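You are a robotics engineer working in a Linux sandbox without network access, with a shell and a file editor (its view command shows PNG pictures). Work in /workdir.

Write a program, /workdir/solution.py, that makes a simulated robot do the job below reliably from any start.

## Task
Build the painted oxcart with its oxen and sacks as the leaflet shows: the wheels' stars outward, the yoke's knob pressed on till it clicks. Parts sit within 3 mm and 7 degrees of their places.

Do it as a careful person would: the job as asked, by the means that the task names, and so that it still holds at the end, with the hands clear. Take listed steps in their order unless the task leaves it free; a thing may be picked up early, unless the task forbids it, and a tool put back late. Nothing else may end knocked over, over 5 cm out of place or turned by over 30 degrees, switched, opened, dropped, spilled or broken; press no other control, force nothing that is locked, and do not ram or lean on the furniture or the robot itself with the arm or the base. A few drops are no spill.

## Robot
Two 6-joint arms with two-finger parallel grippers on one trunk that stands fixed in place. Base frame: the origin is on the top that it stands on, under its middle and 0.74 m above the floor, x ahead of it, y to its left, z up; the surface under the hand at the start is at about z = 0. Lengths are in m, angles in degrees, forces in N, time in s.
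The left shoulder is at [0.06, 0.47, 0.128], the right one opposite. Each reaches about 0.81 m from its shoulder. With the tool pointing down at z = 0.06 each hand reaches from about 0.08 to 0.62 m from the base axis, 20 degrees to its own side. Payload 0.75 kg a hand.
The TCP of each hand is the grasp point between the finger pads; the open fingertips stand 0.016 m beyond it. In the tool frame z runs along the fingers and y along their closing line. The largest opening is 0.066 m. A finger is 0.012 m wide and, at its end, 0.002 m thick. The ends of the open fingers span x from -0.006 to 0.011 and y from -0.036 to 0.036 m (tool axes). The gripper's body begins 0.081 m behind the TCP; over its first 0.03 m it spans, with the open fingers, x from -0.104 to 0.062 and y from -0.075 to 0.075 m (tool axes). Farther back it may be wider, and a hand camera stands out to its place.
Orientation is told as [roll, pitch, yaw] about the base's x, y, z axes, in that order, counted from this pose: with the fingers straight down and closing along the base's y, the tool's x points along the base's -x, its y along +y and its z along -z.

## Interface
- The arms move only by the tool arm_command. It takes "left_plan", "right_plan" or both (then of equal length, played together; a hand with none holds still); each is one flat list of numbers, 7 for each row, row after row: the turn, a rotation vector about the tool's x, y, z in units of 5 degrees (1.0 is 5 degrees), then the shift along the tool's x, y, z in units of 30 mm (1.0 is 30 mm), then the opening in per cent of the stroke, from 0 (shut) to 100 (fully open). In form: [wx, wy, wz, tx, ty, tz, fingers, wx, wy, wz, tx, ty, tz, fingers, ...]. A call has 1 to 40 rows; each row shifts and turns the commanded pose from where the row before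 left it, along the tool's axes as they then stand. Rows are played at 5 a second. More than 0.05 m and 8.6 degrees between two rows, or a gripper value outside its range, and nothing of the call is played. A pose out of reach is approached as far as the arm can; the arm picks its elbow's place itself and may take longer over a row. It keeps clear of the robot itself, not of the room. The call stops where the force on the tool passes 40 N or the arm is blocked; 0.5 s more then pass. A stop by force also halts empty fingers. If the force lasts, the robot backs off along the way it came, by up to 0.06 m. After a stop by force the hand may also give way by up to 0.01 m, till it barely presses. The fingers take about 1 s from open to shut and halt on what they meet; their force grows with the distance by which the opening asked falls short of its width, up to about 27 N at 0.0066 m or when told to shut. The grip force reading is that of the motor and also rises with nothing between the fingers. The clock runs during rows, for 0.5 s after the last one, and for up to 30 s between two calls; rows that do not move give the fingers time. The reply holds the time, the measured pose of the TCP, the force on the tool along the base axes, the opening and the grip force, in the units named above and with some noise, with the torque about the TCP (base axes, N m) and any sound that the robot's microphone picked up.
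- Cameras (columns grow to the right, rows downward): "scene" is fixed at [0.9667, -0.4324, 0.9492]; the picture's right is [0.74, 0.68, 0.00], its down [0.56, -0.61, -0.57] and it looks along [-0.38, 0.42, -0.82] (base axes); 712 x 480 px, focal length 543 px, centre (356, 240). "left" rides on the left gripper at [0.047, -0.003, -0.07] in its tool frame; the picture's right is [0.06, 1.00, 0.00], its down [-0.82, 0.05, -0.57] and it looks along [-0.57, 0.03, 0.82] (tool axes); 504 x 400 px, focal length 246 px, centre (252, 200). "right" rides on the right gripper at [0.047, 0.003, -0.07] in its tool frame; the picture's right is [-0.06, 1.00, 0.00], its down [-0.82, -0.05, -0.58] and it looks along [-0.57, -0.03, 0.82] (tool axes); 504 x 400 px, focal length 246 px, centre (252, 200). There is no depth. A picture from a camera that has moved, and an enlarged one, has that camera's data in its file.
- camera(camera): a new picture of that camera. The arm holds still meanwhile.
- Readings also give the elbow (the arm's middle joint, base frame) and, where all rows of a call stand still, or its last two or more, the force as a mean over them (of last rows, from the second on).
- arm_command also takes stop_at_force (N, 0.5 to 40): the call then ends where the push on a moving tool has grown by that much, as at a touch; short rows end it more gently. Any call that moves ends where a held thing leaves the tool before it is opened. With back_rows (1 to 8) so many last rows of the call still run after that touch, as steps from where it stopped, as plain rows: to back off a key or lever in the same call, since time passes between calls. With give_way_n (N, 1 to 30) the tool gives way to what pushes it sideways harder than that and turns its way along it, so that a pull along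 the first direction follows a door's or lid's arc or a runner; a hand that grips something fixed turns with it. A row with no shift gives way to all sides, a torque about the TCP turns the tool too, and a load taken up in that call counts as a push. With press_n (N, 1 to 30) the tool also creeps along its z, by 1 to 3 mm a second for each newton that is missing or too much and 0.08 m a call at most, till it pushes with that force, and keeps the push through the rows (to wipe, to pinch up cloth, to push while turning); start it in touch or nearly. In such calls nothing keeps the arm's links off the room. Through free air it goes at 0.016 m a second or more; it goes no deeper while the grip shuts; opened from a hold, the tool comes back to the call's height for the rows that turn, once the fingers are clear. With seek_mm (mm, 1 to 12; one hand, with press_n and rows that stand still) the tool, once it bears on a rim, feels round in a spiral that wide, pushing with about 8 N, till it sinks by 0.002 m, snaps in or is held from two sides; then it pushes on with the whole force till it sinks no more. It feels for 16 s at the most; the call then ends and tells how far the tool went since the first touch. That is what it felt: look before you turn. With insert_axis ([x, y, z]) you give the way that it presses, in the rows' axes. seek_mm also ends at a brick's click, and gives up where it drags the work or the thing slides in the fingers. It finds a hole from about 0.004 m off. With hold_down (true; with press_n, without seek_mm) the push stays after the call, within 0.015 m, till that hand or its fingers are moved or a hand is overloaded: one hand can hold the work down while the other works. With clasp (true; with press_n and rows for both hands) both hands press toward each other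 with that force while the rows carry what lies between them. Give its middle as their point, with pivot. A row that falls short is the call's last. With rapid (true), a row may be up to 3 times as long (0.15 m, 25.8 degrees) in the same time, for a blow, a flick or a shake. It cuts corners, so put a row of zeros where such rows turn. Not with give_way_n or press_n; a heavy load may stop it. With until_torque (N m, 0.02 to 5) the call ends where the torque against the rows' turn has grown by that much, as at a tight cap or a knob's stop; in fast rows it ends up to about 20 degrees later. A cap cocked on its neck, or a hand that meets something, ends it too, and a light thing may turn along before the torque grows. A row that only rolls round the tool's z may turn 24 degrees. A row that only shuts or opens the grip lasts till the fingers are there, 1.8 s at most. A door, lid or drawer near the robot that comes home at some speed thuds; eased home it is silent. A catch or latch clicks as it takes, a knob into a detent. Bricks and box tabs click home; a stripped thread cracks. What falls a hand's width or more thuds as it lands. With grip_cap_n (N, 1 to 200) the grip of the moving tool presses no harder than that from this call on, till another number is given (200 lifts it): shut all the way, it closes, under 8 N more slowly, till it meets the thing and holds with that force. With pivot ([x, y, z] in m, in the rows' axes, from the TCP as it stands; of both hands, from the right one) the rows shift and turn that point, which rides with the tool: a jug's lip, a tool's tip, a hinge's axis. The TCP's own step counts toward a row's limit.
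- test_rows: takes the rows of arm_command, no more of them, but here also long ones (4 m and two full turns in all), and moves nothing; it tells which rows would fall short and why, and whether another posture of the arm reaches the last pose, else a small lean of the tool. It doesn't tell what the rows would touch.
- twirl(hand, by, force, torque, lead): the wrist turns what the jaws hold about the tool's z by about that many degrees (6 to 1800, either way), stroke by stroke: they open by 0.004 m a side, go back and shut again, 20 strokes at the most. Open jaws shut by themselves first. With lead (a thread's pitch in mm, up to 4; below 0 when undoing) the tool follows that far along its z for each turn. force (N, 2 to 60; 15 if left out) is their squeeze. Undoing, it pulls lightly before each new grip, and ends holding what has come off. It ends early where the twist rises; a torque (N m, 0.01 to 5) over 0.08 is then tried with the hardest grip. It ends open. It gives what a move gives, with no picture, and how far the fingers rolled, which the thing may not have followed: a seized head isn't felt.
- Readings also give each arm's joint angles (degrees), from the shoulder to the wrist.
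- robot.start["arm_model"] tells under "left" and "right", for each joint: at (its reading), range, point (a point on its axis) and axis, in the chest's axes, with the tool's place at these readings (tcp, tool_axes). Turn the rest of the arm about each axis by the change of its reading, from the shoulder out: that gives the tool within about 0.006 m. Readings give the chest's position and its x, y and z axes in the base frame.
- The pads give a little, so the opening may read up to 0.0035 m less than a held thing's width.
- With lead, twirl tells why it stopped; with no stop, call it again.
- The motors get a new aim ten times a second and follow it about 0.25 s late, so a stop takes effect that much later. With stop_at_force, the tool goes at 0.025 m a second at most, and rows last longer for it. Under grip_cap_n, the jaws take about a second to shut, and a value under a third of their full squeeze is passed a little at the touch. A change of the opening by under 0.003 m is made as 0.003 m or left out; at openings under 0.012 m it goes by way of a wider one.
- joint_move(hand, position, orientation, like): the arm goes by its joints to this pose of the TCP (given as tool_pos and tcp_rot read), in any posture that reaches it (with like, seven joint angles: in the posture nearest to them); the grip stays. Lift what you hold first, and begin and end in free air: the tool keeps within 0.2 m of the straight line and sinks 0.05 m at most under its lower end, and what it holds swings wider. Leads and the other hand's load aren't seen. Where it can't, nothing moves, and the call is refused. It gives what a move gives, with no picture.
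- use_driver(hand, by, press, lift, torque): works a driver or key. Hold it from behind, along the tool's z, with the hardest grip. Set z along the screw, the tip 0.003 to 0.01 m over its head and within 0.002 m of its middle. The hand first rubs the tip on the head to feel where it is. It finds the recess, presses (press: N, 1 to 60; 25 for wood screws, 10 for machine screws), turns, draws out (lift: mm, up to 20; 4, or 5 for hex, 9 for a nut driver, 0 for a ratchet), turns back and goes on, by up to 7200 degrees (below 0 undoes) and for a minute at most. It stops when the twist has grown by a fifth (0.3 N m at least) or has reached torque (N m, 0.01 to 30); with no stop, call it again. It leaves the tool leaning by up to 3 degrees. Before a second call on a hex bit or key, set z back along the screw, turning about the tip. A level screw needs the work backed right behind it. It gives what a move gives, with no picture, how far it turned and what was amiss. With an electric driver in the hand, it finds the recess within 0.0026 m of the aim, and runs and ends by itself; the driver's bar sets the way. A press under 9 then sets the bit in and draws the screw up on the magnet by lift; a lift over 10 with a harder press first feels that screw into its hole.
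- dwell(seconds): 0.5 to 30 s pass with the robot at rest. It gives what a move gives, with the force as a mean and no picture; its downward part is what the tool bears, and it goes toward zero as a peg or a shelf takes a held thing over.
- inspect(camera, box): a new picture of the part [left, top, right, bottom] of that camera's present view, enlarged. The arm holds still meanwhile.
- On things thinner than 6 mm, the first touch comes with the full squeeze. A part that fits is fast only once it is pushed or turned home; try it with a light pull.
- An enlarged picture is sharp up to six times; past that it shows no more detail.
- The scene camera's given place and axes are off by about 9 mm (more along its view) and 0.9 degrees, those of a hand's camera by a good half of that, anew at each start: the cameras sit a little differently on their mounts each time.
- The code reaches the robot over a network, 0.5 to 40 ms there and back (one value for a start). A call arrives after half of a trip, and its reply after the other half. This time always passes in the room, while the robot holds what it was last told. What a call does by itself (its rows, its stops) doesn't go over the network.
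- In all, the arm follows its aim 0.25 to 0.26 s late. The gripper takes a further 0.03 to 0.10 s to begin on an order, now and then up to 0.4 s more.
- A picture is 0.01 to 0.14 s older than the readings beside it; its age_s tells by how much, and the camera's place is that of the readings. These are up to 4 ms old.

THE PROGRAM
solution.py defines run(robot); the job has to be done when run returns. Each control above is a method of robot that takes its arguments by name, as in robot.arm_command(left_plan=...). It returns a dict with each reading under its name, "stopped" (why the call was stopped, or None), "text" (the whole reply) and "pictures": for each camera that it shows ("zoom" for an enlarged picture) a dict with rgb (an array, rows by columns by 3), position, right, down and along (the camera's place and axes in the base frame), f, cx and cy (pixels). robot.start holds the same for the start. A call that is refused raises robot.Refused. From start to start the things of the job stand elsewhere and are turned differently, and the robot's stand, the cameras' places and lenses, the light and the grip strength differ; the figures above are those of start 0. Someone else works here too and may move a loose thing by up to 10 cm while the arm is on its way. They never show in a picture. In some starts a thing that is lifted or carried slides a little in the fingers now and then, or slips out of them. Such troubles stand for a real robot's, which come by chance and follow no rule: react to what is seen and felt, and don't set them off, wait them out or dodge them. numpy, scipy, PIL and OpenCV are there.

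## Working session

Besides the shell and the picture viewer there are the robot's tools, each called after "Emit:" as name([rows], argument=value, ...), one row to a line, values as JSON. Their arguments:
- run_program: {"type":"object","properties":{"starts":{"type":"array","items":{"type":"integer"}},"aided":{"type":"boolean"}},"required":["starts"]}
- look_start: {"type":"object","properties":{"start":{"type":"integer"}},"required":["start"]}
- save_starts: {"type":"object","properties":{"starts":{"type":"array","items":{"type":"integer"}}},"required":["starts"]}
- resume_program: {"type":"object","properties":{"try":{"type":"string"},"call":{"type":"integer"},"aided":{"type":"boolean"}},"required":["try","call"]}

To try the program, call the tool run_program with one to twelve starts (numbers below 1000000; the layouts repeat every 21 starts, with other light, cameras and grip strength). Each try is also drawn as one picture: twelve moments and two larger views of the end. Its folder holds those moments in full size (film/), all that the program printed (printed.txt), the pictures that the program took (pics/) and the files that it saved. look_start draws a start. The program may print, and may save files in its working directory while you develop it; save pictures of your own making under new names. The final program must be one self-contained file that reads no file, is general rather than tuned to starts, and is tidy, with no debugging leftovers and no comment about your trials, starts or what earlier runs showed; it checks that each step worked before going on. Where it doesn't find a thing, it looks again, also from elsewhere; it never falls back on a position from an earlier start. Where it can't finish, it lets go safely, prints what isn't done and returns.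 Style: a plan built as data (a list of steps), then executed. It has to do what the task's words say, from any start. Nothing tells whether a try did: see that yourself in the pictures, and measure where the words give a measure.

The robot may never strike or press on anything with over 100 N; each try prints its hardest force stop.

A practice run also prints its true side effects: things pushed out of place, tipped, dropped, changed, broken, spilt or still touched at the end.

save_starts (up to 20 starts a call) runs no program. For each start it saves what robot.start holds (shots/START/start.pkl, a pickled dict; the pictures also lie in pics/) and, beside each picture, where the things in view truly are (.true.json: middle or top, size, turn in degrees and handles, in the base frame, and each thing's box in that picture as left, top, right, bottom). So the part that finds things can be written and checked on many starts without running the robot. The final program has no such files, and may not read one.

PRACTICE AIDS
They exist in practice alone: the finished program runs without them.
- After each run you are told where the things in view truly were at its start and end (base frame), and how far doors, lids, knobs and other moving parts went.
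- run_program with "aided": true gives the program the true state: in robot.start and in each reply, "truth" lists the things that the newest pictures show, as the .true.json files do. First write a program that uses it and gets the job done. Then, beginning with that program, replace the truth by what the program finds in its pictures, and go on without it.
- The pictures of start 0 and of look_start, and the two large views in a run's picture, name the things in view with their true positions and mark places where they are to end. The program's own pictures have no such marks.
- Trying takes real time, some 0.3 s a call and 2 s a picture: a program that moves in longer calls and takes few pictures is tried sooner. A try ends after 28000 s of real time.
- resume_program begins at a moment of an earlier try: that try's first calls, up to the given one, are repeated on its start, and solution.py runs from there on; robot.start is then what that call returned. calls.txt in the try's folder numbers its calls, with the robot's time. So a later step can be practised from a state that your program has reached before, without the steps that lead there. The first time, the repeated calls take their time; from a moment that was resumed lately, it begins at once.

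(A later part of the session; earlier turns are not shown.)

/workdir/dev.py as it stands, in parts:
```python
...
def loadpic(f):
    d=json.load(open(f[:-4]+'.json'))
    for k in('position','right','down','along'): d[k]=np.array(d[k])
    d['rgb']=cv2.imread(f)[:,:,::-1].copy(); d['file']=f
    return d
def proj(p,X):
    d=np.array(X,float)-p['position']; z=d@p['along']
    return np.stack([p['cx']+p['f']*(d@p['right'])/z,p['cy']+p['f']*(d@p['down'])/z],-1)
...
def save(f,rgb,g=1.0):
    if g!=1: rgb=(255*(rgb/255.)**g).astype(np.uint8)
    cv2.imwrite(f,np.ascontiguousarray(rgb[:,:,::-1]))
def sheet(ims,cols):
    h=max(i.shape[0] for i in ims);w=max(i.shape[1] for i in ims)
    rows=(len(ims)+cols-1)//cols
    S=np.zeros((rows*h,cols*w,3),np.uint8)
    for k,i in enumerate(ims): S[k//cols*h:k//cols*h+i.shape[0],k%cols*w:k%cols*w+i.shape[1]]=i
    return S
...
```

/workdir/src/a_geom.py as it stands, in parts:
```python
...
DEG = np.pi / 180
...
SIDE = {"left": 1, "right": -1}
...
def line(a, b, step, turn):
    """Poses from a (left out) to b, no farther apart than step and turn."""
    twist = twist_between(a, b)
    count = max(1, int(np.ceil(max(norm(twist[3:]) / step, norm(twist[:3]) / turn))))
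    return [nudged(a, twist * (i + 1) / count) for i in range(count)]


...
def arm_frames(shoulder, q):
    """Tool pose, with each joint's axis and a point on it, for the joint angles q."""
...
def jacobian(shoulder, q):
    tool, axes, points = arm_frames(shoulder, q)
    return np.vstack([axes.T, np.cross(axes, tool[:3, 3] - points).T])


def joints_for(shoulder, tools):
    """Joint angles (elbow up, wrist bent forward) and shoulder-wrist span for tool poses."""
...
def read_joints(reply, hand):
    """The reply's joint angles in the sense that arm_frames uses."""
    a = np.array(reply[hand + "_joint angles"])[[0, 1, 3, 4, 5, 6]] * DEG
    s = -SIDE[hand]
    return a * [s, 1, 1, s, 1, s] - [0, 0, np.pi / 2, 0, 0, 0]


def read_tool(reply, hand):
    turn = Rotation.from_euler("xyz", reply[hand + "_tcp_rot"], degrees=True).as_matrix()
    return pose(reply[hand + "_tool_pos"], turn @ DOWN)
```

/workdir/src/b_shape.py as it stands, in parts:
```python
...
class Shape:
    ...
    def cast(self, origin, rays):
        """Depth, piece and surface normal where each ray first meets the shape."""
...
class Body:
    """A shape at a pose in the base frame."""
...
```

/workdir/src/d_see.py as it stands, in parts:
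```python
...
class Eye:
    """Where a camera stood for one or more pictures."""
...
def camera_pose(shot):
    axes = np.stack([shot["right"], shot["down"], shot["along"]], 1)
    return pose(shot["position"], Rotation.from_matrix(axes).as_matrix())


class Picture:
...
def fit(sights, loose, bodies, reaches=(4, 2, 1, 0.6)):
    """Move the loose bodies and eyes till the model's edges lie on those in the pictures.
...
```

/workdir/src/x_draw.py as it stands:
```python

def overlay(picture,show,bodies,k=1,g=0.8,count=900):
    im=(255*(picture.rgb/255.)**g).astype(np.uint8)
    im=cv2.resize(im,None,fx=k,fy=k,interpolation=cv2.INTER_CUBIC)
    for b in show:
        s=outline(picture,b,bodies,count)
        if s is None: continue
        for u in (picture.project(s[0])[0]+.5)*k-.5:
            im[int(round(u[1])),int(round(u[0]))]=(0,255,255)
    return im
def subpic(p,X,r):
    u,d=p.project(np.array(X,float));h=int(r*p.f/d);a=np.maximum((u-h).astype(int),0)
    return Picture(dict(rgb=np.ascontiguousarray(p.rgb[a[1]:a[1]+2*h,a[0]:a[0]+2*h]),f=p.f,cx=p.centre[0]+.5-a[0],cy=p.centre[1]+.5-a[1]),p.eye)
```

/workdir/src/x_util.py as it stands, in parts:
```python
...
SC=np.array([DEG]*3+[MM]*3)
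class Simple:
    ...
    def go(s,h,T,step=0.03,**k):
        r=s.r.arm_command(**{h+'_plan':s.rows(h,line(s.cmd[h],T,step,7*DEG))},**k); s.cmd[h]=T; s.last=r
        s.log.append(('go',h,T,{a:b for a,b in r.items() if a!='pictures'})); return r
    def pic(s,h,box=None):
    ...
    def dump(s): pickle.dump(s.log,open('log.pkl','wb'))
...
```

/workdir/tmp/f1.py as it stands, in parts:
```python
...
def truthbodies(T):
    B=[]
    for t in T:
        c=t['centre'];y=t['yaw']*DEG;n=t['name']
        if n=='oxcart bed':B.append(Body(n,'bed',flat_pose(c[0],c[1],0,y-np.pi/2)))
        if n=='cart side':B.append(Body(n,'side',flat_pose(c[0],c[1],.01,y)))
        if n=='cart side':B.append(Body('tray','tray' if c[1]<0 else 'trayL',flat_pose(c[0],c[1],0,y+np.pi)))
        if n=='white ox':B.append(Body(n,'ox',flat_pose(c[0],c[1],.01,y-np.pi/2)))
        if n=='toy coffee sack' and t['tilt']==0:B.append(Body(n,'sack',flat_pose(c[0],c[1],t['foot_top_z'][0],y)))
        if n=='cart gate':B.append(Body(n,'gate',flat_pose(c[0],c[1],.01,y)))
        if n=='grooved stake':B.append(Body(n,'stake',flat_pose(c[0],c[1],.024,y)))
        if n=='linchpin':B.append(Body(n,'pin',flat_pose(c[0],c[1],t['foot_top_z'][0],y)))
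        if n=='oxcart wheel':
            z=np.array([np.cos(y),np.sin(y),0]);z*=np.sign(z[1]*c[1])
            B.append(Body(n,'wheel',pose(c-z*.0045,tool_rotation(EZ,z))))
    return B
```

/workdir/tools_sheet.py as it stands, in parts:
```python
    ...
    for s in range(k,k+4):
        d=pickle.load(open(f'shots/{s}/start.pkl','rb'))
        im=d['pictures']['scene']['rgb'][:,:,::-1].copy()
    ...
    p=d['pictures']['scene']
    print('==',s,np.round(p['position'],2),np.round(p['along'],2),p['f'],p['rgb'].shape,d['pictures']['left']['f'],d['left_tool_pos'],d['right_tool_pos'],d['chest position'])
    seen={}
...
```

View /workdir/tmp/m1.png

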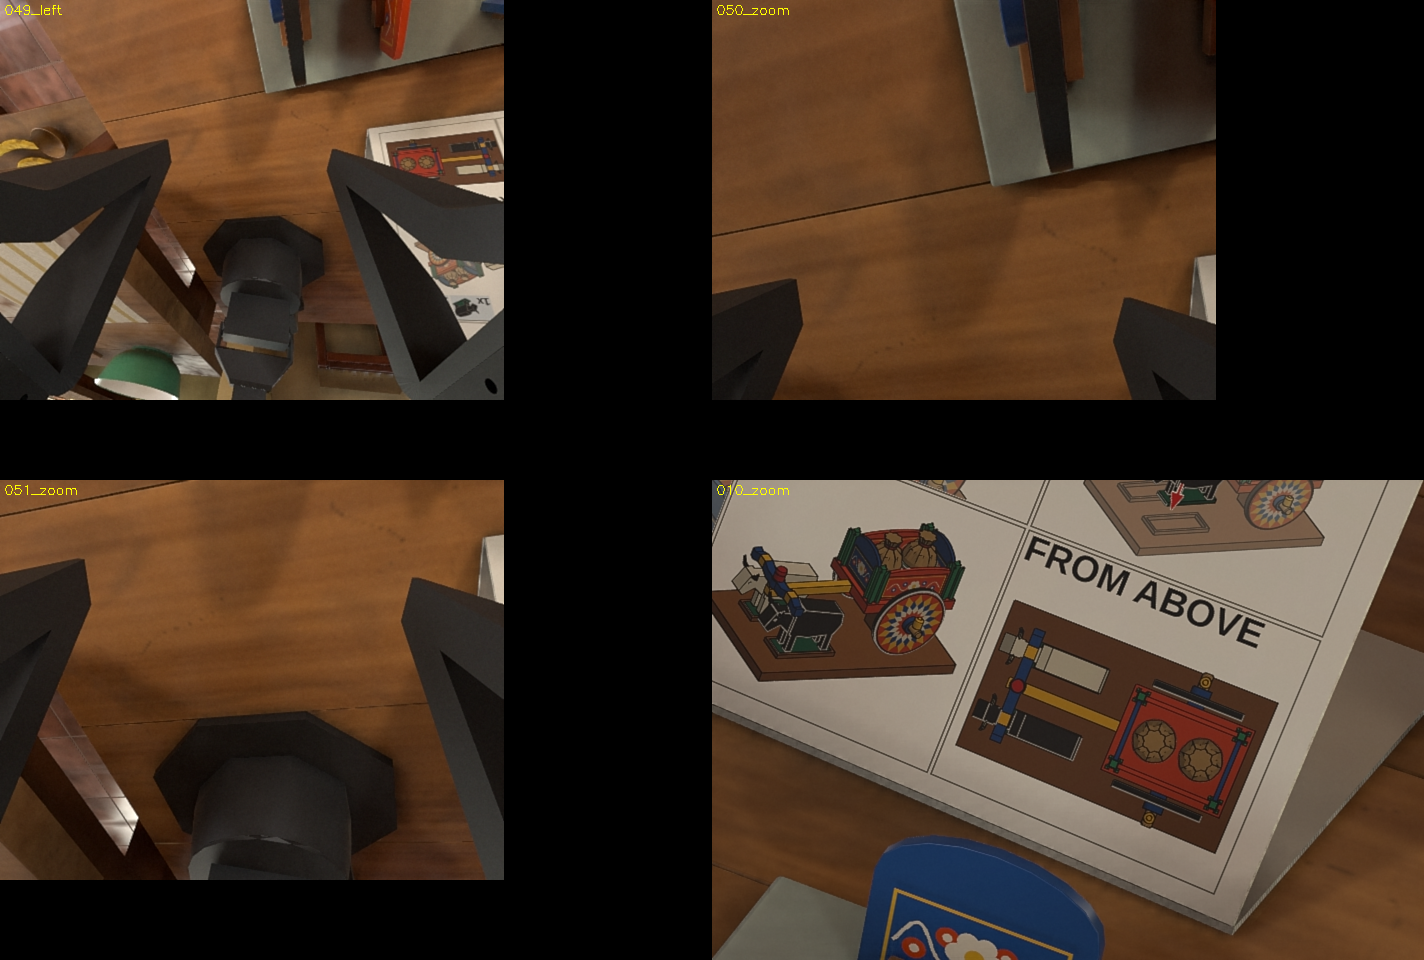

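```bash
cd /workdir && cat > tmp/r1.py <<'E'
import cv2,numpy as np
im=cv2.imread('runs/003_start13/pics/010_zoom.png')
g=cv2.cvtColor(im,cv2.COLOR_BGR2GRAY)
c=np.float32([[1014-712,600-480],[1278-712,703-480],[1215-712,853-480],[956-712,745-480]])
c=cv2.cornerSubPix(g,c.reshape(-1,1,2),(4,4),(-1,-1),(3,30,.01)).reshape(-1,2);print(c)
k=4
P=np.float32([[155,-90],[-155,-90],[-155,90],[155,90]])
f=lambda p:np.float32(np.c_[(170-p[:,0])*k,(p[:,1]+110)*k])
H=cv2.getPerspectiveTransform(c,f(P))
o=cv2.warpPerspective(im,H,(340*k,220*k),flags=cv2.INTER_CUBIC)
o=(255*(o/255.)**.6).astype(np.uint8)
for x in range(-150,151,10):
    u=int((170-x)*k);cv2.line(o,(u,0),(u,25),(0,0,0));cv2.putText(o,str(x),(u-12,40),0,.35,(0,0,0))
    for y in range(-100,101,10): cv2.circle(o,(u,(y+110)*k),1,(255,255,0),-1)
for y in range(-100,101,10): cv2.putText(o,str(y),(5,(y+110)*k+4),0,.35,(0,0,0))
cv2.imwrite('tmp/m1.png',o)
E
python3 tmp/r1.py
```

```text
[[302.26028 118.90734]
 [566.4539  222.56392]
 [502.6478  373.5714 ]
 [242.57079 264.5471 ]]
```

View /workdir/tmp/m1.png

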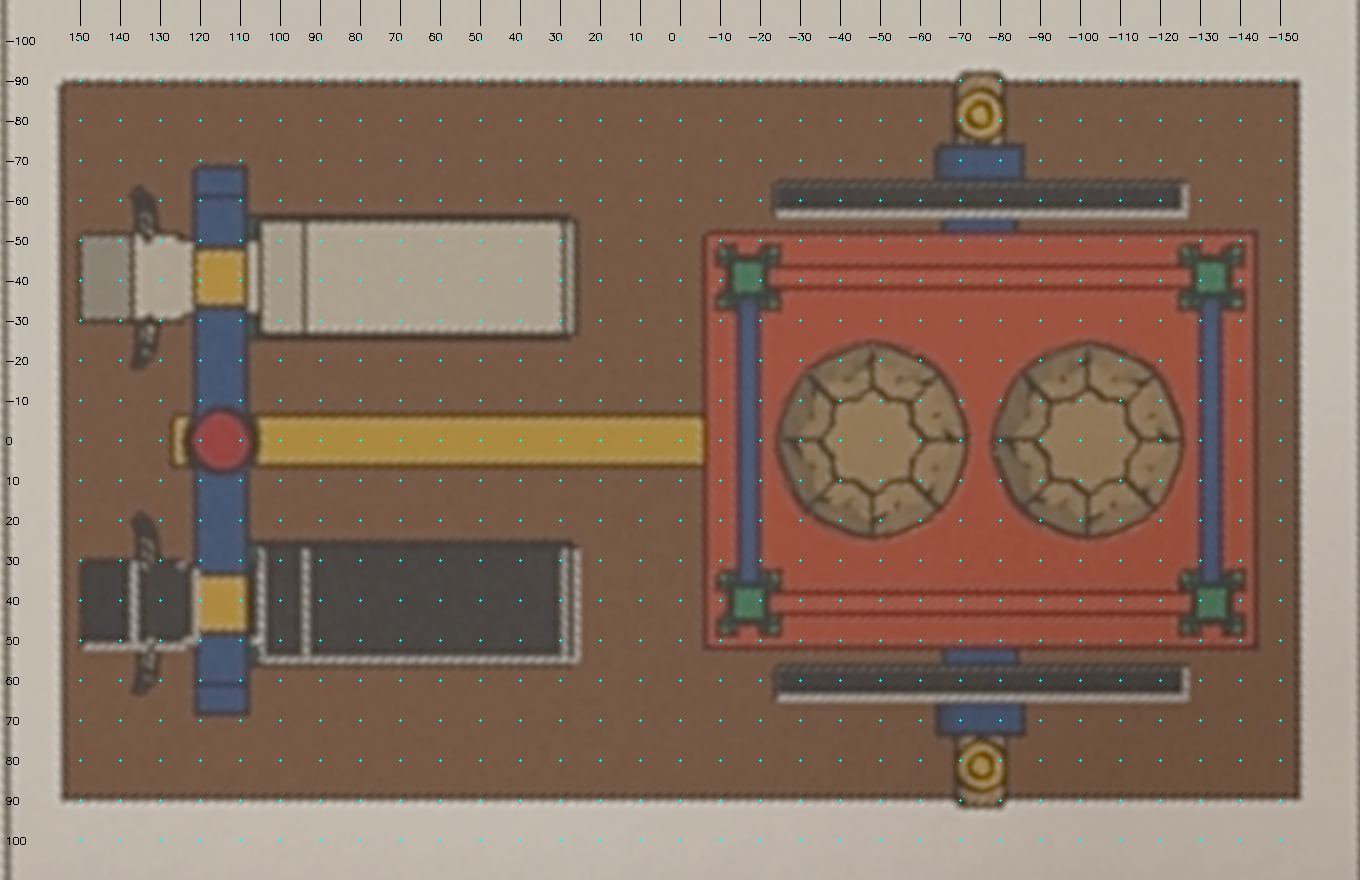

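```bash
cd /workdir
cat > tmp/r2.py <<'E'
import sys;sys.path.insert(0,'/workdir')
from dev import *
ims=[]
for s in range(20):
    st=pickle.load(open(f'shots/{s}/start.pkl','rb'));p=st['pictures']['scene']
    for k in('position','right','down','along'):p[k]=np.array(p[k])
    T=json.load(open(f'shots/{s}/pics/000_scene.true.json'))['things']
    k=300
    Y,X=np.meshgrid(.62-np.arange(372)/k,.8-np.arange(230)/k)
    u=proj(p,np.stack([X,Y,0*X+.005],-1)).astype(np.float32)-.5
    im=cv2.remap(np.array(p['rgb']),u,None,cv2.INTER_LINEAR);im=(255*(im/255)**.65).astype(np.uint8)
    f=lambda x,y:(int((.62-y)*k),int((.8-x)*k))
    for sy in(-1,1):cv2.circle(im,f(.06,.47*sy),int(.57*k),(0,255,255),1)
    cv2.rectangle(im,f(.44+.155,.09),f(.44-.155,-.09),(255,255,0),1)
    cv2.putText(im,str(s),(3,15),0,.5,(255,255,255),2);ims.append(im)
    print(s,[(t['centre'][:2],t['yaw']) for t in T if t['name'] in('oxcart bed','cart side','white ox')],st['chest position'])
save('tmp/m1.png',sheet(ims,4))
E
python3 tmp/r2.py
```

```text
0 [([0.479, 0.026], 89.0), ([0.415, -0.285], -180.0), ([0.651, -0.147], 1.0), ([0.423, 0.394], 177.0)] [0.0001, -0.0, 0.1282]
1 [([0.512, -0.006], 88.0), ([0.418, -0.341], 179.0), ([0.597, -0.219], -57.0), ([0.425, 0.328], -178.0)] [-0.0001, 0.0, 0.1281]
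2 [([0.494, 0.015], 87.0), ([0.403, -0.336], 173.0), ([0.646, -0.209], 176.0), ([0.418, 0.336], -178.0)] [-0.0, 0.0002, 0.1279]
3 [([0.505, -0.018], 91.0), ([0.415, -0.335], -180.0), ([0.569, -0.187], -130.0), ([0.43, 0.341], 177.0)] [-0.0, 0.0001, 0.1281]
4 [([0.476, 0.036], 87.0), ([0.395, -0.291], -177.0), ([0.573, -0.159], -169.0), ([0.418, 0.384], -173.0)] [-0.0, 0.0, 0.1282]
5 [([0.478, 0.02], -96.0), ([0.362, -0.315], 171.0), ([0.529, -0.181], -158.0), ([0.415, 0.335], -180.0)] [0.0001, -0.0, 0.1281]
6 [([0.497, 0.018], 91.0), ([0.415, -0.335], -180.0), ([0.598, -0.174], 143.0), ([0.434, 0.336], 179.0)] [0.0002, 0.0001, 0.1279]
7 [([0.489, 0.018], 88.0), ([0.407, -0.345], -177.0), ([0.609, -0.178], -166.0), ([0.416, 0.314], -173.0)] [0.0003, 0.0, 0.1279]
8 [([0.435, 0.067], -91.0), ([0.368, -0.283], -180.0), ([0.504, -0.117], 31.0), ([0.365, 0.385], -179.0)] [0.0001, 0.0003, 0.1279]
9 [([0.532, -0.032], 88.0), ([0.443, -0.326], 175.0), ([0.655, -0.268], -17.0), ([0.465, 0.335], -180.0)] [0.0001, 0.0002, 0.1279]
10 [([0.498, -0.014], 93.0), ([0.401, -0.313], 171.0), ([0.609, -0.204], -134.0), ([0.412, 0.31], -179.0)] [-0.0001, -0.0, 0.128]
11 [([0.553, 0.109], 92.0), ([0.465, -0.235], -180.0), ([0.689, -0.103], 178.0), ([0.477, 0.415], -177.0)] [-0.0, 0.0, 0.1278]
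12 [([0.498, 0.082], 92.0), ([0.397, -0.279], 176.0), ([0.583, -0.137], -9.0), ([0.404, 0.384], -166.0)] [-0.0, 0.0001, 0.1279]
13 [([0.525, 0.039], -108.0), ([0.465, -0.285], -180.0), ([0.662, -0.189], -87.0), ([0.465, 0.385], 180.0)] [0.0, -0.0, 0.1279]
14 [([0.471, -0.019], -79.0), ([0.403, -0.335], 179.0), ([0.55, -0.198], -82.0), ([0.413, 0.341], -179.0)] [-0.0001, 0.0001, 0.1281]
15 [([0.494, 0.006], 83.0), ([0.399, -0.324], 173.0), ([0.628, -0.19], 39.0), ([0.443, 0.324], 180.0)] [-0.0, -0.0, 0.1281]
16 [([0.547, -0.018], 90.0), ([0.461, -0.346], -172.0), ([0.604, -0.191], -99.0), ([0.482, 0.315], -178.0)] [-0.0001, -0.0001, 0.1278]
17 [([0.503, 0.015], 93.0), ([0.415, -0.335], -180.0), ([0.613, -0.242], 134.0), ([0.42, 0.342], 179.0)] [-0.0, -0.0, 0.1281]
18 [([0.494, -0.004], 85.0), ([0.385, -0.335], 176.0), ([0.582, -0.214], -63.0), ([0.41, 0.324], -178.0)] [-0.0, -0.0001, 0.128]
19 [([0.543, 0.062], 84.0), ([0.463, -0.284], 179.0), ([0.693, -0.129], -10.0), ([0.459, 0.391], -179.0)] [-0.0, -0.0, 0.1278]
```

View /workdir/tmp/m1.png

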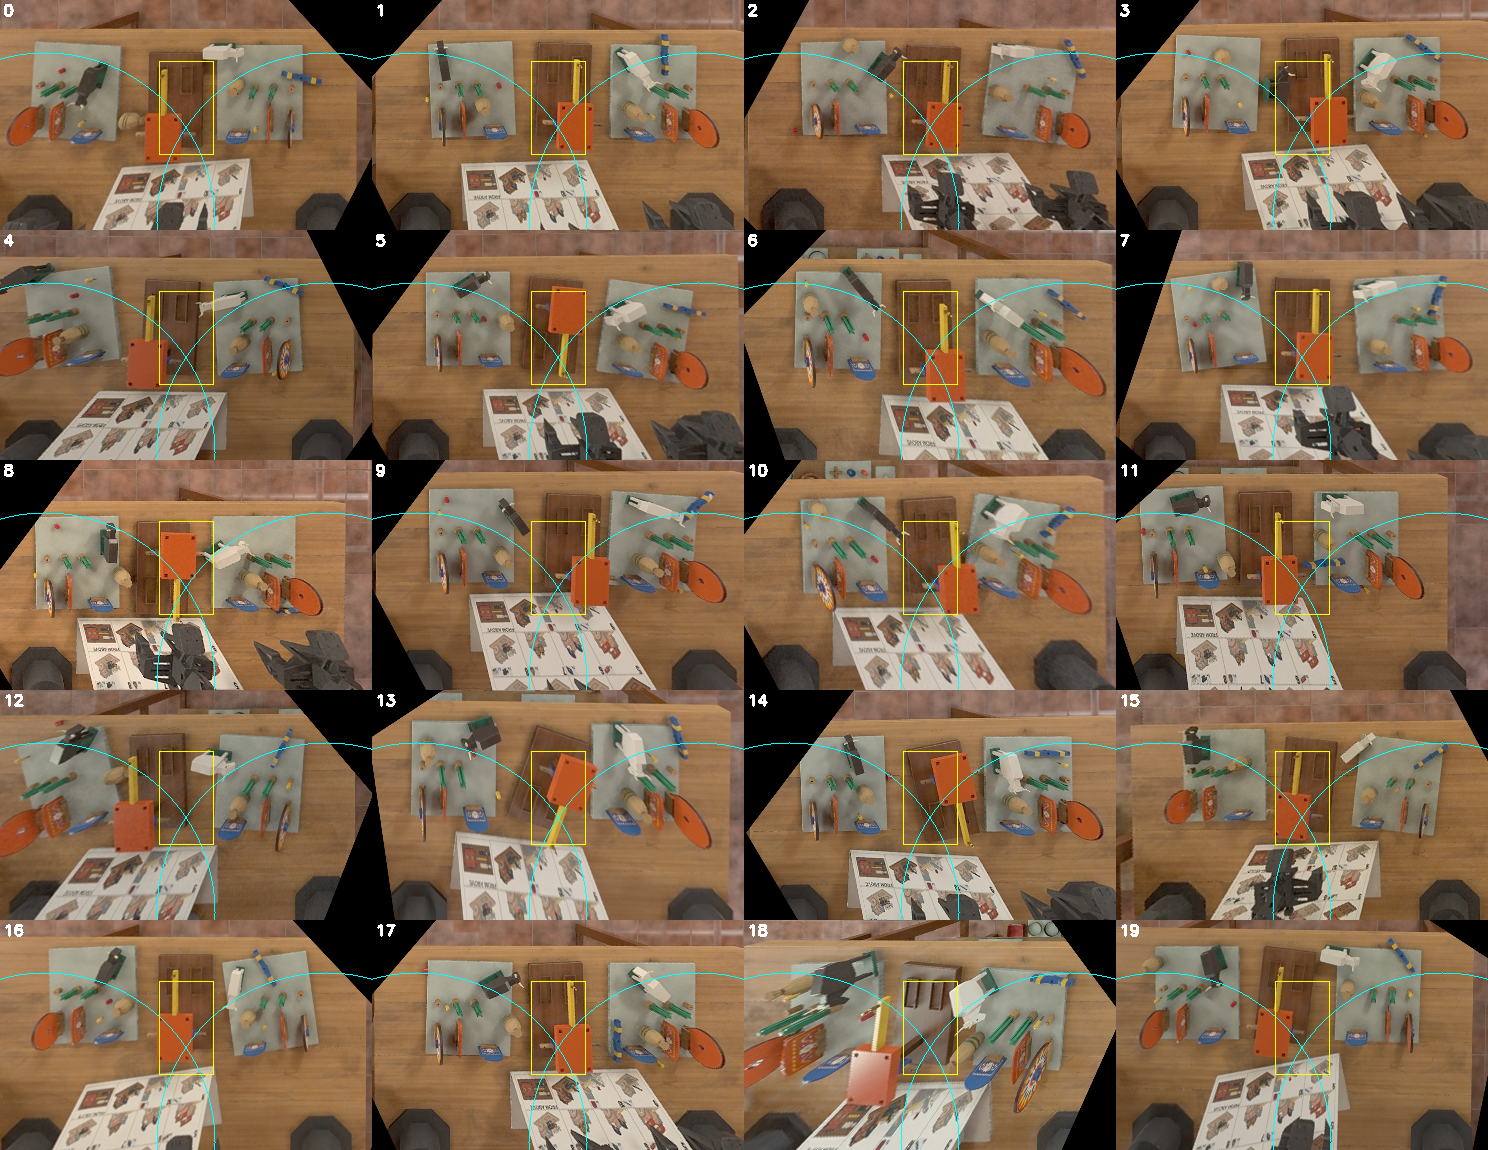

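```bash
cd /workdir
cat > tmp/c1.py <<'E'
exec(open('/workdir/tmp/f1.py').read())
OUT=pickle.load(open('tmp/cal.pkl','rb'))
D={}
def take(tag,p,B,step):
    g=np.stack(np.meshgrid(np.arange(0,p.size[0],step),np.arange(0,p.size[1],step)),-1)
    pa=p.cast(g.reshape(-1,2),B)[2].reshape(g.shape[:2]);im=cv2.blur(p.rgb,(2,2))[::step,::step] if step>1 else p.rgb
    for k in np.unique(pa):
        m=ndimage.binary_erosion(pa==k)
        D.setdefault((k,tag),[]).append(im[m])
for s,d in OUT.items():
    B=[Body(*b) for b in d['B']];E=Eye(d['eye'])
    for t in d['tiles']: take(f's{s}',Picture(t,E),B,6)
    for h in d['H']:
        if h[1]>.44: take(f'{h[0][0]}{s}',Picture(dict(h[6][1],rgb=h[6][1]['rgb'][:230]),Eye(h[4])),B,5)
for s in range(20):
    st=pickle.load(open(f'shots/{s}/start.pkl','rb'));sh=st['pictures']['scene'];nom=camera_pose(sh);E=Eye(nom);p=Picture(sh,E)
    B=truthbodies(json.load(open(f'shots/{s}/pics/000_scene.true.json'))['things'])
    fit([(p,b) for b in B if b.kind[:4]!='tray'],{E:(nom,[2,2,2,30,30,30])},B,(30,30,20,20,12,8,6,4))
    take(f'f{s}',p,B,1)
D={k:np.vstack(v) for k,v in D.items()};pickle.dump(D,open('tmp/col.pkl','wb'))
E
cat > tmp/c2.py <<'E'
import pickle,numpy as np,cv2
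np.set_printoptions(precision=2,suppress=True,linewidth=200)
D=pickle.load(open('/workdir/tmp/col.pkl','rb'));ims=[]
for k in sorted({a for a,b in D}):
    im=np.zeros((300,360,3),np.uint8)+235;M=[]
    for x in range(-10,25,5):cv2.line(im,(int(x*10+110),0),(int(x*10+110),300),(200,200,200) if x else (0,0,0));cv2.line(im,(0,int(x*10+110)),(360,int(x*10+110)),(200,200,200) if x else (0,0,0))
    for (a,t),c in D.items():
        if a!=k or len(c)<15:continue
        c=c[np.random.randint(len(c),size=300)];l=np.log(c+8.);u=l[:,0]-l[:,1];v=l[:,1]-l[:,2]
        im[np.clip(v*100+110,0,299).astype(int),np.clip(u*100+110,0,359).astype(int)]=c[:,::-1];M.append([np.median(u),np.median(v),np.median(c.max(1))])
    M=np.array(M);print(k,np.median(M,0),M.min(0),M.max(0))
    for m in M:cv2.circle(im,(int(m[0]*100+110),int(m[1]*100+110)),1,(255,0,255))
    cv2.putText(im,k,(5,15),0,.5,(0,0,0));ims.append(im)
import sys;sys.path.insert(0,'/workdir');from dev import sheet
cv2.imwrite('/workdir/tmp/m1.png',sheet(ims,4))
E
export OMP_NUM_THREADS=1; time python3 tmp/c1.py && python3 tmp/c2.py
```

```text
 [ 0.4  0.3 93.5] [ 0.27  0.21 72.  ] [  0.45   0.53 113.  ]
black [ 0.23  0.17 37.  ] [ 0.07  0.09 16.  ] [ 0.46  0.32 51.  ]
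blue [-0.2  -0.35 79.5 ] [-0.48 -0.46 32.  ] [-0.07 -0.22 94.  ]
brass [ 0.47  1.2  89.  ] [ 0.22  0.66 74.5 ] [  0.53   1.81 108.  ]
felt [ 0.04  0.16 98.5 ] [-0.02  0.13 62.5 ] [  0.1    0.25 131.5 ]
green [-0.66  0.44 59.5 ] [-0.81  0.27 30.  ] [-0.34  0.51 74.  ]
hole [ 1.39  0.56 69.  ] [ 0.01 -0.02 18.  ] [ 1.82  1.13 96.  ]
leg [  0.07   0.15 147.  ] [ 0.02  0.1  62.  ] [  0.16   0.26 183.  ]
plate [ 0.54  0.52 63.  ] [ 0.22  0.19 48.  ] [ 0.61  0.6  78.5 ]
red [  1.08   0.94 140.  ] [ 0.78  0.49 92.5 ] [  1.14   1.06 172.5 ]
star [  0.31   0.35 161.  ] [ 0.23  0.18 91.  ] [  0.43   0.6  201.  ]
tan [  0.29   0.51 117.  ] [ 0.22  0.46 80.  ] [  0.34   0.57 147.  ]
white [  0.1    0.16 168.75] [ 0.02  0.1  84.5 ] [  0.15   0.24 194.5 ]
wood [ 0.41  0.53 73.5 ] [ 0.3   0.47 42.5 ] [ 0.5  0.6 96. ]
yellow [  0.32   1.37 161.  ] [ 0.27  1.12 82.  ] [  0.37   1.58 202.  ]
real	0m18.984s
user	0m17.623s
sys	0m1.340s
```

View /workdir/tmp/m1.png

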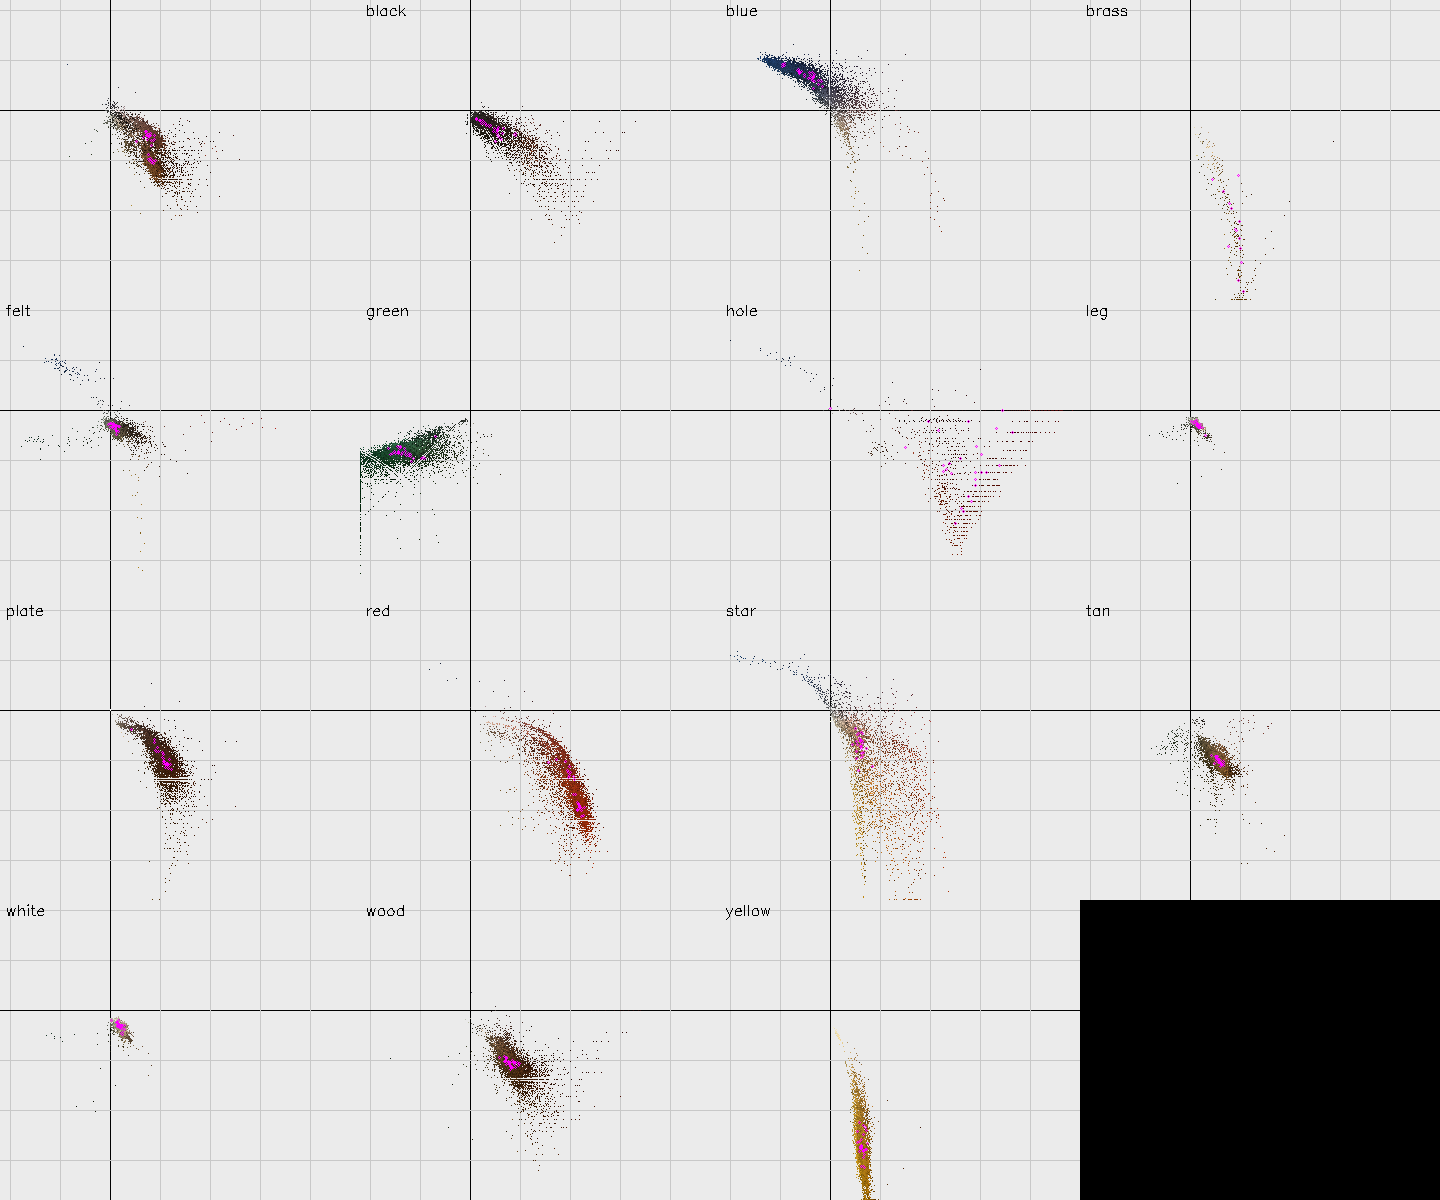

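```bash
cd /workdir && cat > tmp/h1.py <<'E'
exec(open('/workdir/tmp/f1.py').read())
def grav(q):
    T,ax,pt=arm_frames((0,0,0),q)
    cs=[(0.8,pt[1]+(pt[2]-pt[1])*.7,1),(0.75,pt[2]+(pt[4]-pt[2])*.62,2),(0.75,pt[4]+(T[:3,3]-pt[4])*.4,5)]
    return np.array([sum(m*np.cross(c-pt[j],[0,0,-9.8])@ax[j] for m,c,k in cs if j<=k) for j in range(6)])
for s in (14,17,9,12):
    L=pickle.load(open(f'runs/006_start{s}/log.pkl','rb'))
    for h in SIDE:
        sh=np.array([.06,.47*SIDE[h],.128]);G=[e for e in L if e[0]=='go' and e[1]==h][:20];R=[]
        for a,b in zip(G,G[1:]):
            path=joints_for(sh,[a[2]]+line(a[2],b[2],.03,7*DEG))[0]
            w=np.array([.2,1.1,.5,.45,.5,.4])*DEG;x=path[0].copy()
            for q in path:x=np.clip(x,q-w,q+w)
            R.append((grav(q),(x-q)/w,(read_joints(b[3],h)-q)/DEG))
        g,d,e=map(np.array,zip(*R));o=''
        for j in range(6):
            A=np.c_[1+0*d[:,j],g[:,j],d[:,j],d[:,j]*abs(g[:,j])];c=np.linalg.solve(A.T@A+1e-3*np.eye(4),A.T@e[:,j]);o+=f' {c}{(A@c-e[:,j]).std():.2f}'
        print(s,h[0],o)
print(g.mean(0),g.std(0))
E
python3 tmp/h1.py; sed -n 1,40p runs/006_start9/out.txt
```

```text
14 l  [0.33 0.   0.16 0.  ]0.40 [-0.46  0.16 -0.3   0.21]0.31 [-0.61  0.1   5.14 -1.24]0.37 [-0.51 -2.97  0.25  2.78]0.26 [ 0.39 -0.25  0.58 -1.01]0.24 [ 0.22 -0.    0.34  0.  ]0.44
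14 r  [-0.22  0.    0.09  0.  ]0.36 [-0.31  0.09  0.21  0.14]0.40 [ 6.5  -1.73  2.82 -0.61]0.32 [ 0.38 -1.52  0.13  3.37]0.41 [-0.18  1.81  0.17  0.6 ]0.17 [-0.24 -0.    0.15  0.  ]0.42
17 l  [0.29 0.   0.21 0.  ]0.30 [-0.15  0.08  0.18  0.14]0.20 [ 3.34 -0.9   3.67 -0.83]0.30 [-0.56 -3.62  0.18  3.26]0.34 [ 0.03  0.52  0.35 -0.37]0.26 [ 0.21 -0.    0.3   0.  ]0.37
17 r  [-0.17  0.    0.16  0.  ]0.28 [-0.19  0.07  0.3   0.12]0.28 [ 1.64 -0.38  2.94 -0.65]0.18 [ 0.35 -0.88  0.13  2.88]0.39 [-0.07  1.16  0.31  0.23]0.21 [-0.26 -0.    0.21  0.  ]0.37
9 l  [0.26 0.   0.2  0.  ]0.22 [-0.26  0.11  0.24  0.16]0.25 [ 5.41 -1.43  3.48 -0.79]0.34 [-0.47 -0.92  0.3   1.19]0.24 [0.02 0.02 0.47 0.31]0.22 [ 0.27 -0.    0.24  0.  ]0.29
9 r  [-0.15  0.    0.2   0.  ]0.22 [-0.84  0.19  0.16  0.15]0.34 [ 3.89 -1.04  0.56  0.02]0.34 [ 0.39 -0.27  0.24  1.85]0.33 [ 0.05  0.95  0.41 -0.08]0.25 [-0.25  0.    0.29  0.  ]0.31
12 l  [0.23 0.   0.18 0.  ]0.25 [-0.61  0.17  0.15  0.18]0.34 [ 1.49 -0.41  1.52 -0.24]0.42 [-0.39 -2.03  0.3   0.9 ]0.34 [-0.01  1.25  0.41 -1.05]0.34 [ 0.12 -0.    0.26  0.  ]0.35
12 r  [-0.29  0.    0.18  0.  ]0.33 [-0.17  0.06  0.12  0.15]0.35 [-0.83  0.27  3.43 -0.77]0.30 [ 0.49 -0.41  0.14  1.65]0.35 [-0.02  0.39  0.29  0.15]0.22 [-0.27  0.    0.21 -0.  ]0.38
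[ 0.    5.84  3.69  0.01  0.14 -0.  ] [0.   1.49 0.13 0.07 0.13 0.  ]
96.77507877349854
joint 0
[[ 0.05  0.1   0.15  0.2   0.25  0.3   0.35  0.4   0.05  0.01 -0.03 -0.06 -0.1  -0.14 -0.18 -0.21 -0.25]
 [-0.03 -0.08  0.07  0.02 -0.03  0.02 -0.03 -0.08  0.27  0.31  0.25  0.29  0.32  0.26  0.2   0.24  0.27]
 [ 0.14  0.14  0.27  0.27  0.32  0.35  0.38  0.41  0.38  0.34  0.34  0.34  0.34  0.2   0.04  0.04  0.04]]
joint 1
[[ 0.05  0.1   0.15  0.2   0.25  0.3   0.35  0.4  -1.28 -1.46 -1.64 -1.82 -2.   -2.18 -2.36 -2.54 -2.72]
 [-0.25 -0.3  -0.35 -0.4  -0.45 -0.5  -0.55 -0.6   1.08  1.26  1.44  1.62  1.8   1.88  2.06  1.84  1.72]
 [ 0.06  0.06  0.06  0.06  0.06  0.05  0.19  0.21  0.22  0.18  0.18  0.17  0.03 -0.03 -0.06 -0.43 -0.74]]
joint 2
[[ 0.05  0.1   0.15  0.2   0.25  0.3   0.35  0.4  -0.44 -0.53 -0.62 -0.71 -0.8  -0.89 -0.98 -1.07 -1.16]
 [-0.54 -0.19 -0.24 -0.29 -0.34 -0.39 -0.44 -0.39  0.25  0.34  0.03  0.02  0.11 -0.1  -0.21 -0.12 -0.03]
 [ 0.07  0.27  0.31  0.31  0.29  0.28  0.28  0.31  0.16  0.15 -0.15 -0.28 -0.27 -0.42 -0.66 -0.66 -0.66]]
joint 3
[[ 0.05  0.1   0.15  0.2   0.25  0.3   0.35  0.4  -0.3  -0.37 -0.45 -0.52 -0.6  -0.67 -0.75 -0.83 -0.9 ]
 [-0.5  -0.55 -0.6  -0.65 -0.7  -0.55 -0.3  -0.35  0.05 -0.08 -0.    0.07 -0.15 -0.08 -0.   -0.23 -0.25]
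 [ 0.12  0.12  0.12  0.12  0.12  0.38  0.6   0.6   0.29  0.2   0.18  0.14 -0.2  -0.22 -0.22 -0.58 -0.63]]
joint 4
[[ 0.05  0.1   0.15  0.2   0.25  0.3   0.35  0.4  -0.3  -0.38 -0.45 -0.53 -0.6  -0.67 -0.75 -0.82 -0.9 ]
 [-0.09  0.06  0.21  0.26  0.21  0.16  0.11  0.06  0.76  0.63  0.51  0.58  0.66  0.43  0.51  0.58  0.66]
 [ 0.19  0.38  0.51  0.46  0.46  0.46  0.46  0.46 -0.08 -0.34 -0.5  -0.5  -0.5  -0.81 -0.81 -0.81 -0.81]]
joint 5
[[ 0.05  0.1   0.15  0.2   0.25  0.3   0.35  0.4  -0.3  -0.38 -0.45 -0.52 -0.6  -0.67 -0.75 -0.82 -0.9 ]
 [-0.17 -0.22 -0.27 -0.32 -0.37  0.18  0.13  0.08  0.48  0.25  0.23  0.3   0.38  0.45  0.13  0.2   0.28]
 [-0.   -0.   -0.   -0.   -0.   -0.   -0.   -0.   -0.   -0.   -0.   -0.   -0.   -0.   -0.   -0.   -0.  ]]
[-0.73  0.02  0.35  0.93 -0.09  6.9 ] [-2.3, 4.5, 2.5] None [0.532, -0.032, 0.056] 88.0
[-0.47  0.18  0.31  0.43  2.21  3.8 ] [-6.5, 11.1, -0.3] None [0.532, -0.032, 0.056] 88.0
[-0.47  0.18  0.41 -0.47  2.41  3.7 ] [-7.1, 11.1, -1.3] None [0.532, -0.032, 0.056] 88.0
[-0.47  0.18  0.31 -0.17  2.61  3.3 ] [-6.6, 10.6, -1.3] None [0.532, -0.032, 0.056] 88.0
[-0.4   0.25  0.31 -0.87  2.11  3.8 ] [-6.4, 11.0, -1.5] None [0.532, -0.032, 0.056] 88.0
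[-0.47  0.18  0.31  0.13  2.61  5.1 ] [-5.9, 11.3, -0.7] None [0.532, -0.032, 0.056] 88.0
[-0.4   0.25  0.31 -0.17  1.61  4.3 ] [-6.4, 11.3, -0.5] None [0.532, -0.032, 0.056] 88.0
[-0.4   0.25  0.31 -0.97  2.11  4.3 ] [-7.1, 11.8, 0.0] None [0.532, -0.032, 0.056] 88.0
[-0.15  0.29  0.54  1.43  5.11  4.1 ] [-8.7, 15.8, 0.2] None [0.532, -0.032, 0.056] 88.0
[-0.22  0.21  0.74  3.13  5.01  3.8 ] [-8.4, 17.1, 0.0] None [0.532, -0.035, 0.056] 89.0
175.21017146110535
```

```bash
cd /workdir && cat > tmp/h2.py <<'E'
exec(open('/workdir/tmp/h1.py').read().split('for s in (14')[0])
for s in (14,17,9,12):
    L=pickle.load(open(f'runs/006_start{s}/log.pkl','rb'));st=pickle.load(open(f'shots/{s}/start.pkl','rb'))
    for h in SIDE:
        sh=np.array([.06,.47*SIDE[h],.128]);G=[e for e in L if e[0]=='go' and e[1]==h][:20];A=[];Y=[];T0=read_tool(st,h)
        for a,b in zip(G,G[1:]):
            path=joints_for(sh,[a[2]]+line(a[2],b[2],.03,7*DEG))[0]
            w=np.array([.2,1.1,.5,.45,.5,.4])*DEG;x=path[0].copy()
            for q in path:x=np.clip(x,q-w,q+w)
            g,d=grav(q),(x-q)/w;r=b[2][:3,3]-T0[:3,3]
            M=np.eye(6);M[3:,:3]=np.cross(np.eye(3),r).T
            A.append(np.c_[np.linalg.solve(jacobian(sh,q),M*SC)/DEG,np.diag(g),np.diag(d),np.diag(d*abs(g))]);Y.append((read_joints(b[3],h)-q)/DEG)
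        A=np.vstack(A);Y=np.hstack(Y);c=np.linalg.solve(A.T@A+np.diag([1e-4]*6+[.01]*18),A.T@Y)
        print(s,h[0],st[h+'_tcp_rot'],c[:6],'g',c[7:11],'d',c[12:18],'dg',c[19:23],(A@c-Y).reshape(-1,6).std(0))
E
python3 tmp/h2.py
```

```text
14 l [0.5, 0.5, 0.0] [-0.96 -0.68  0.13 -0.46  1.09  9.43] g [ 0.23  0.07  1.12 -0.03] d [0.18 0.07 3.26 0.2  0.53 0.43] dg [ 0.17 -0.73  1.43 -0.63] [0.17 0.27 0.35 0.13 0.24 0.26]
14 r [-0.7, 0.5, 0.1] [ 0.97 -0.76 -0.01 -1.32 -0.68  8.62] g [0.19 0.01 0.88 1.71] d [0.17 0.52 2.93 0.13 0.16 0.27] dg [ 0.1  -0.65  1.92  0.67] [0.15 0.37 0.35 0.14 0.17 0.22]
17 l [0.7, 0.5, -0.1] [-0.94 -0.53  0.12 -0.87  1.14  7.27] g [0.18 0.02 0.54 0.63] d [0.23 0.36 2.49 0.14 0.29 0.4 ] dg [ 0.12 -0.5   1.83  0.04] [0.15 0.18 0.28 0.14 0.26 0.21]
17 r [-0.6, 0.5, 0.1] [ 0.77 -0.66  0.05 -1.6  -0.86  7.37] g [0.18 0.05 1.15 1.08] d [0.22 0.6  2.23 0.11 0.31 0.31] dg [ 0.08 -0.46  1.74  0.26] [0.15 0.25 0.19 0.18 0.2  0.24]
9 l [0.6, 0.4, 0.1] [-0.7  -0.31  0.04 -0.41  0.82  4.91] g [0.16 0.04 1.41 0.22] d [0.21 0.61 3.11 0.28 0.43 0.32] dg [ 0.11 -0.67  0.64  0.46] [0.14 0.26 0.36 0.11 0.23 0.22]
9 r [-0.5, 0.3, 0.1] [ 0.82 -0.63  0.02 -0.2  -0.27  6.87] g [0.12 0.17 1.18 0.69] d [0.24 0.5  1.08 0.21 0.42 0.34] dg [ 0.1  -0.11  0.91  0.04] [0.21 0.34 0.24 0.16 0.26 0.28]
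12 l [0.5, 0.4, 0.0] [-0.9  -0.74  0.12  0.34  0.06  7.27] g [0.18 0.1  1.74 0.87] d [0.2  0.44 1.22 0.21 0.45 0.34] dg [ 0.14 -0.16  0.39 -0.91] [0.1  0.31 0.33 0.14 0.31 0.2 ]
12 r [-0.7, 0.6, 0.0] [ 0.96 -0.75 -0.01 -0.66 -0.88  9.3 ] g [0.18 0.1  1.68 0.34] d [0.25 0.44 1.85 0.1  0.29 0.31] dg [ 0.11 -0.34  0.63  0.24] [0.15 0.32 0.29 0.13 0.21 0.21]
```

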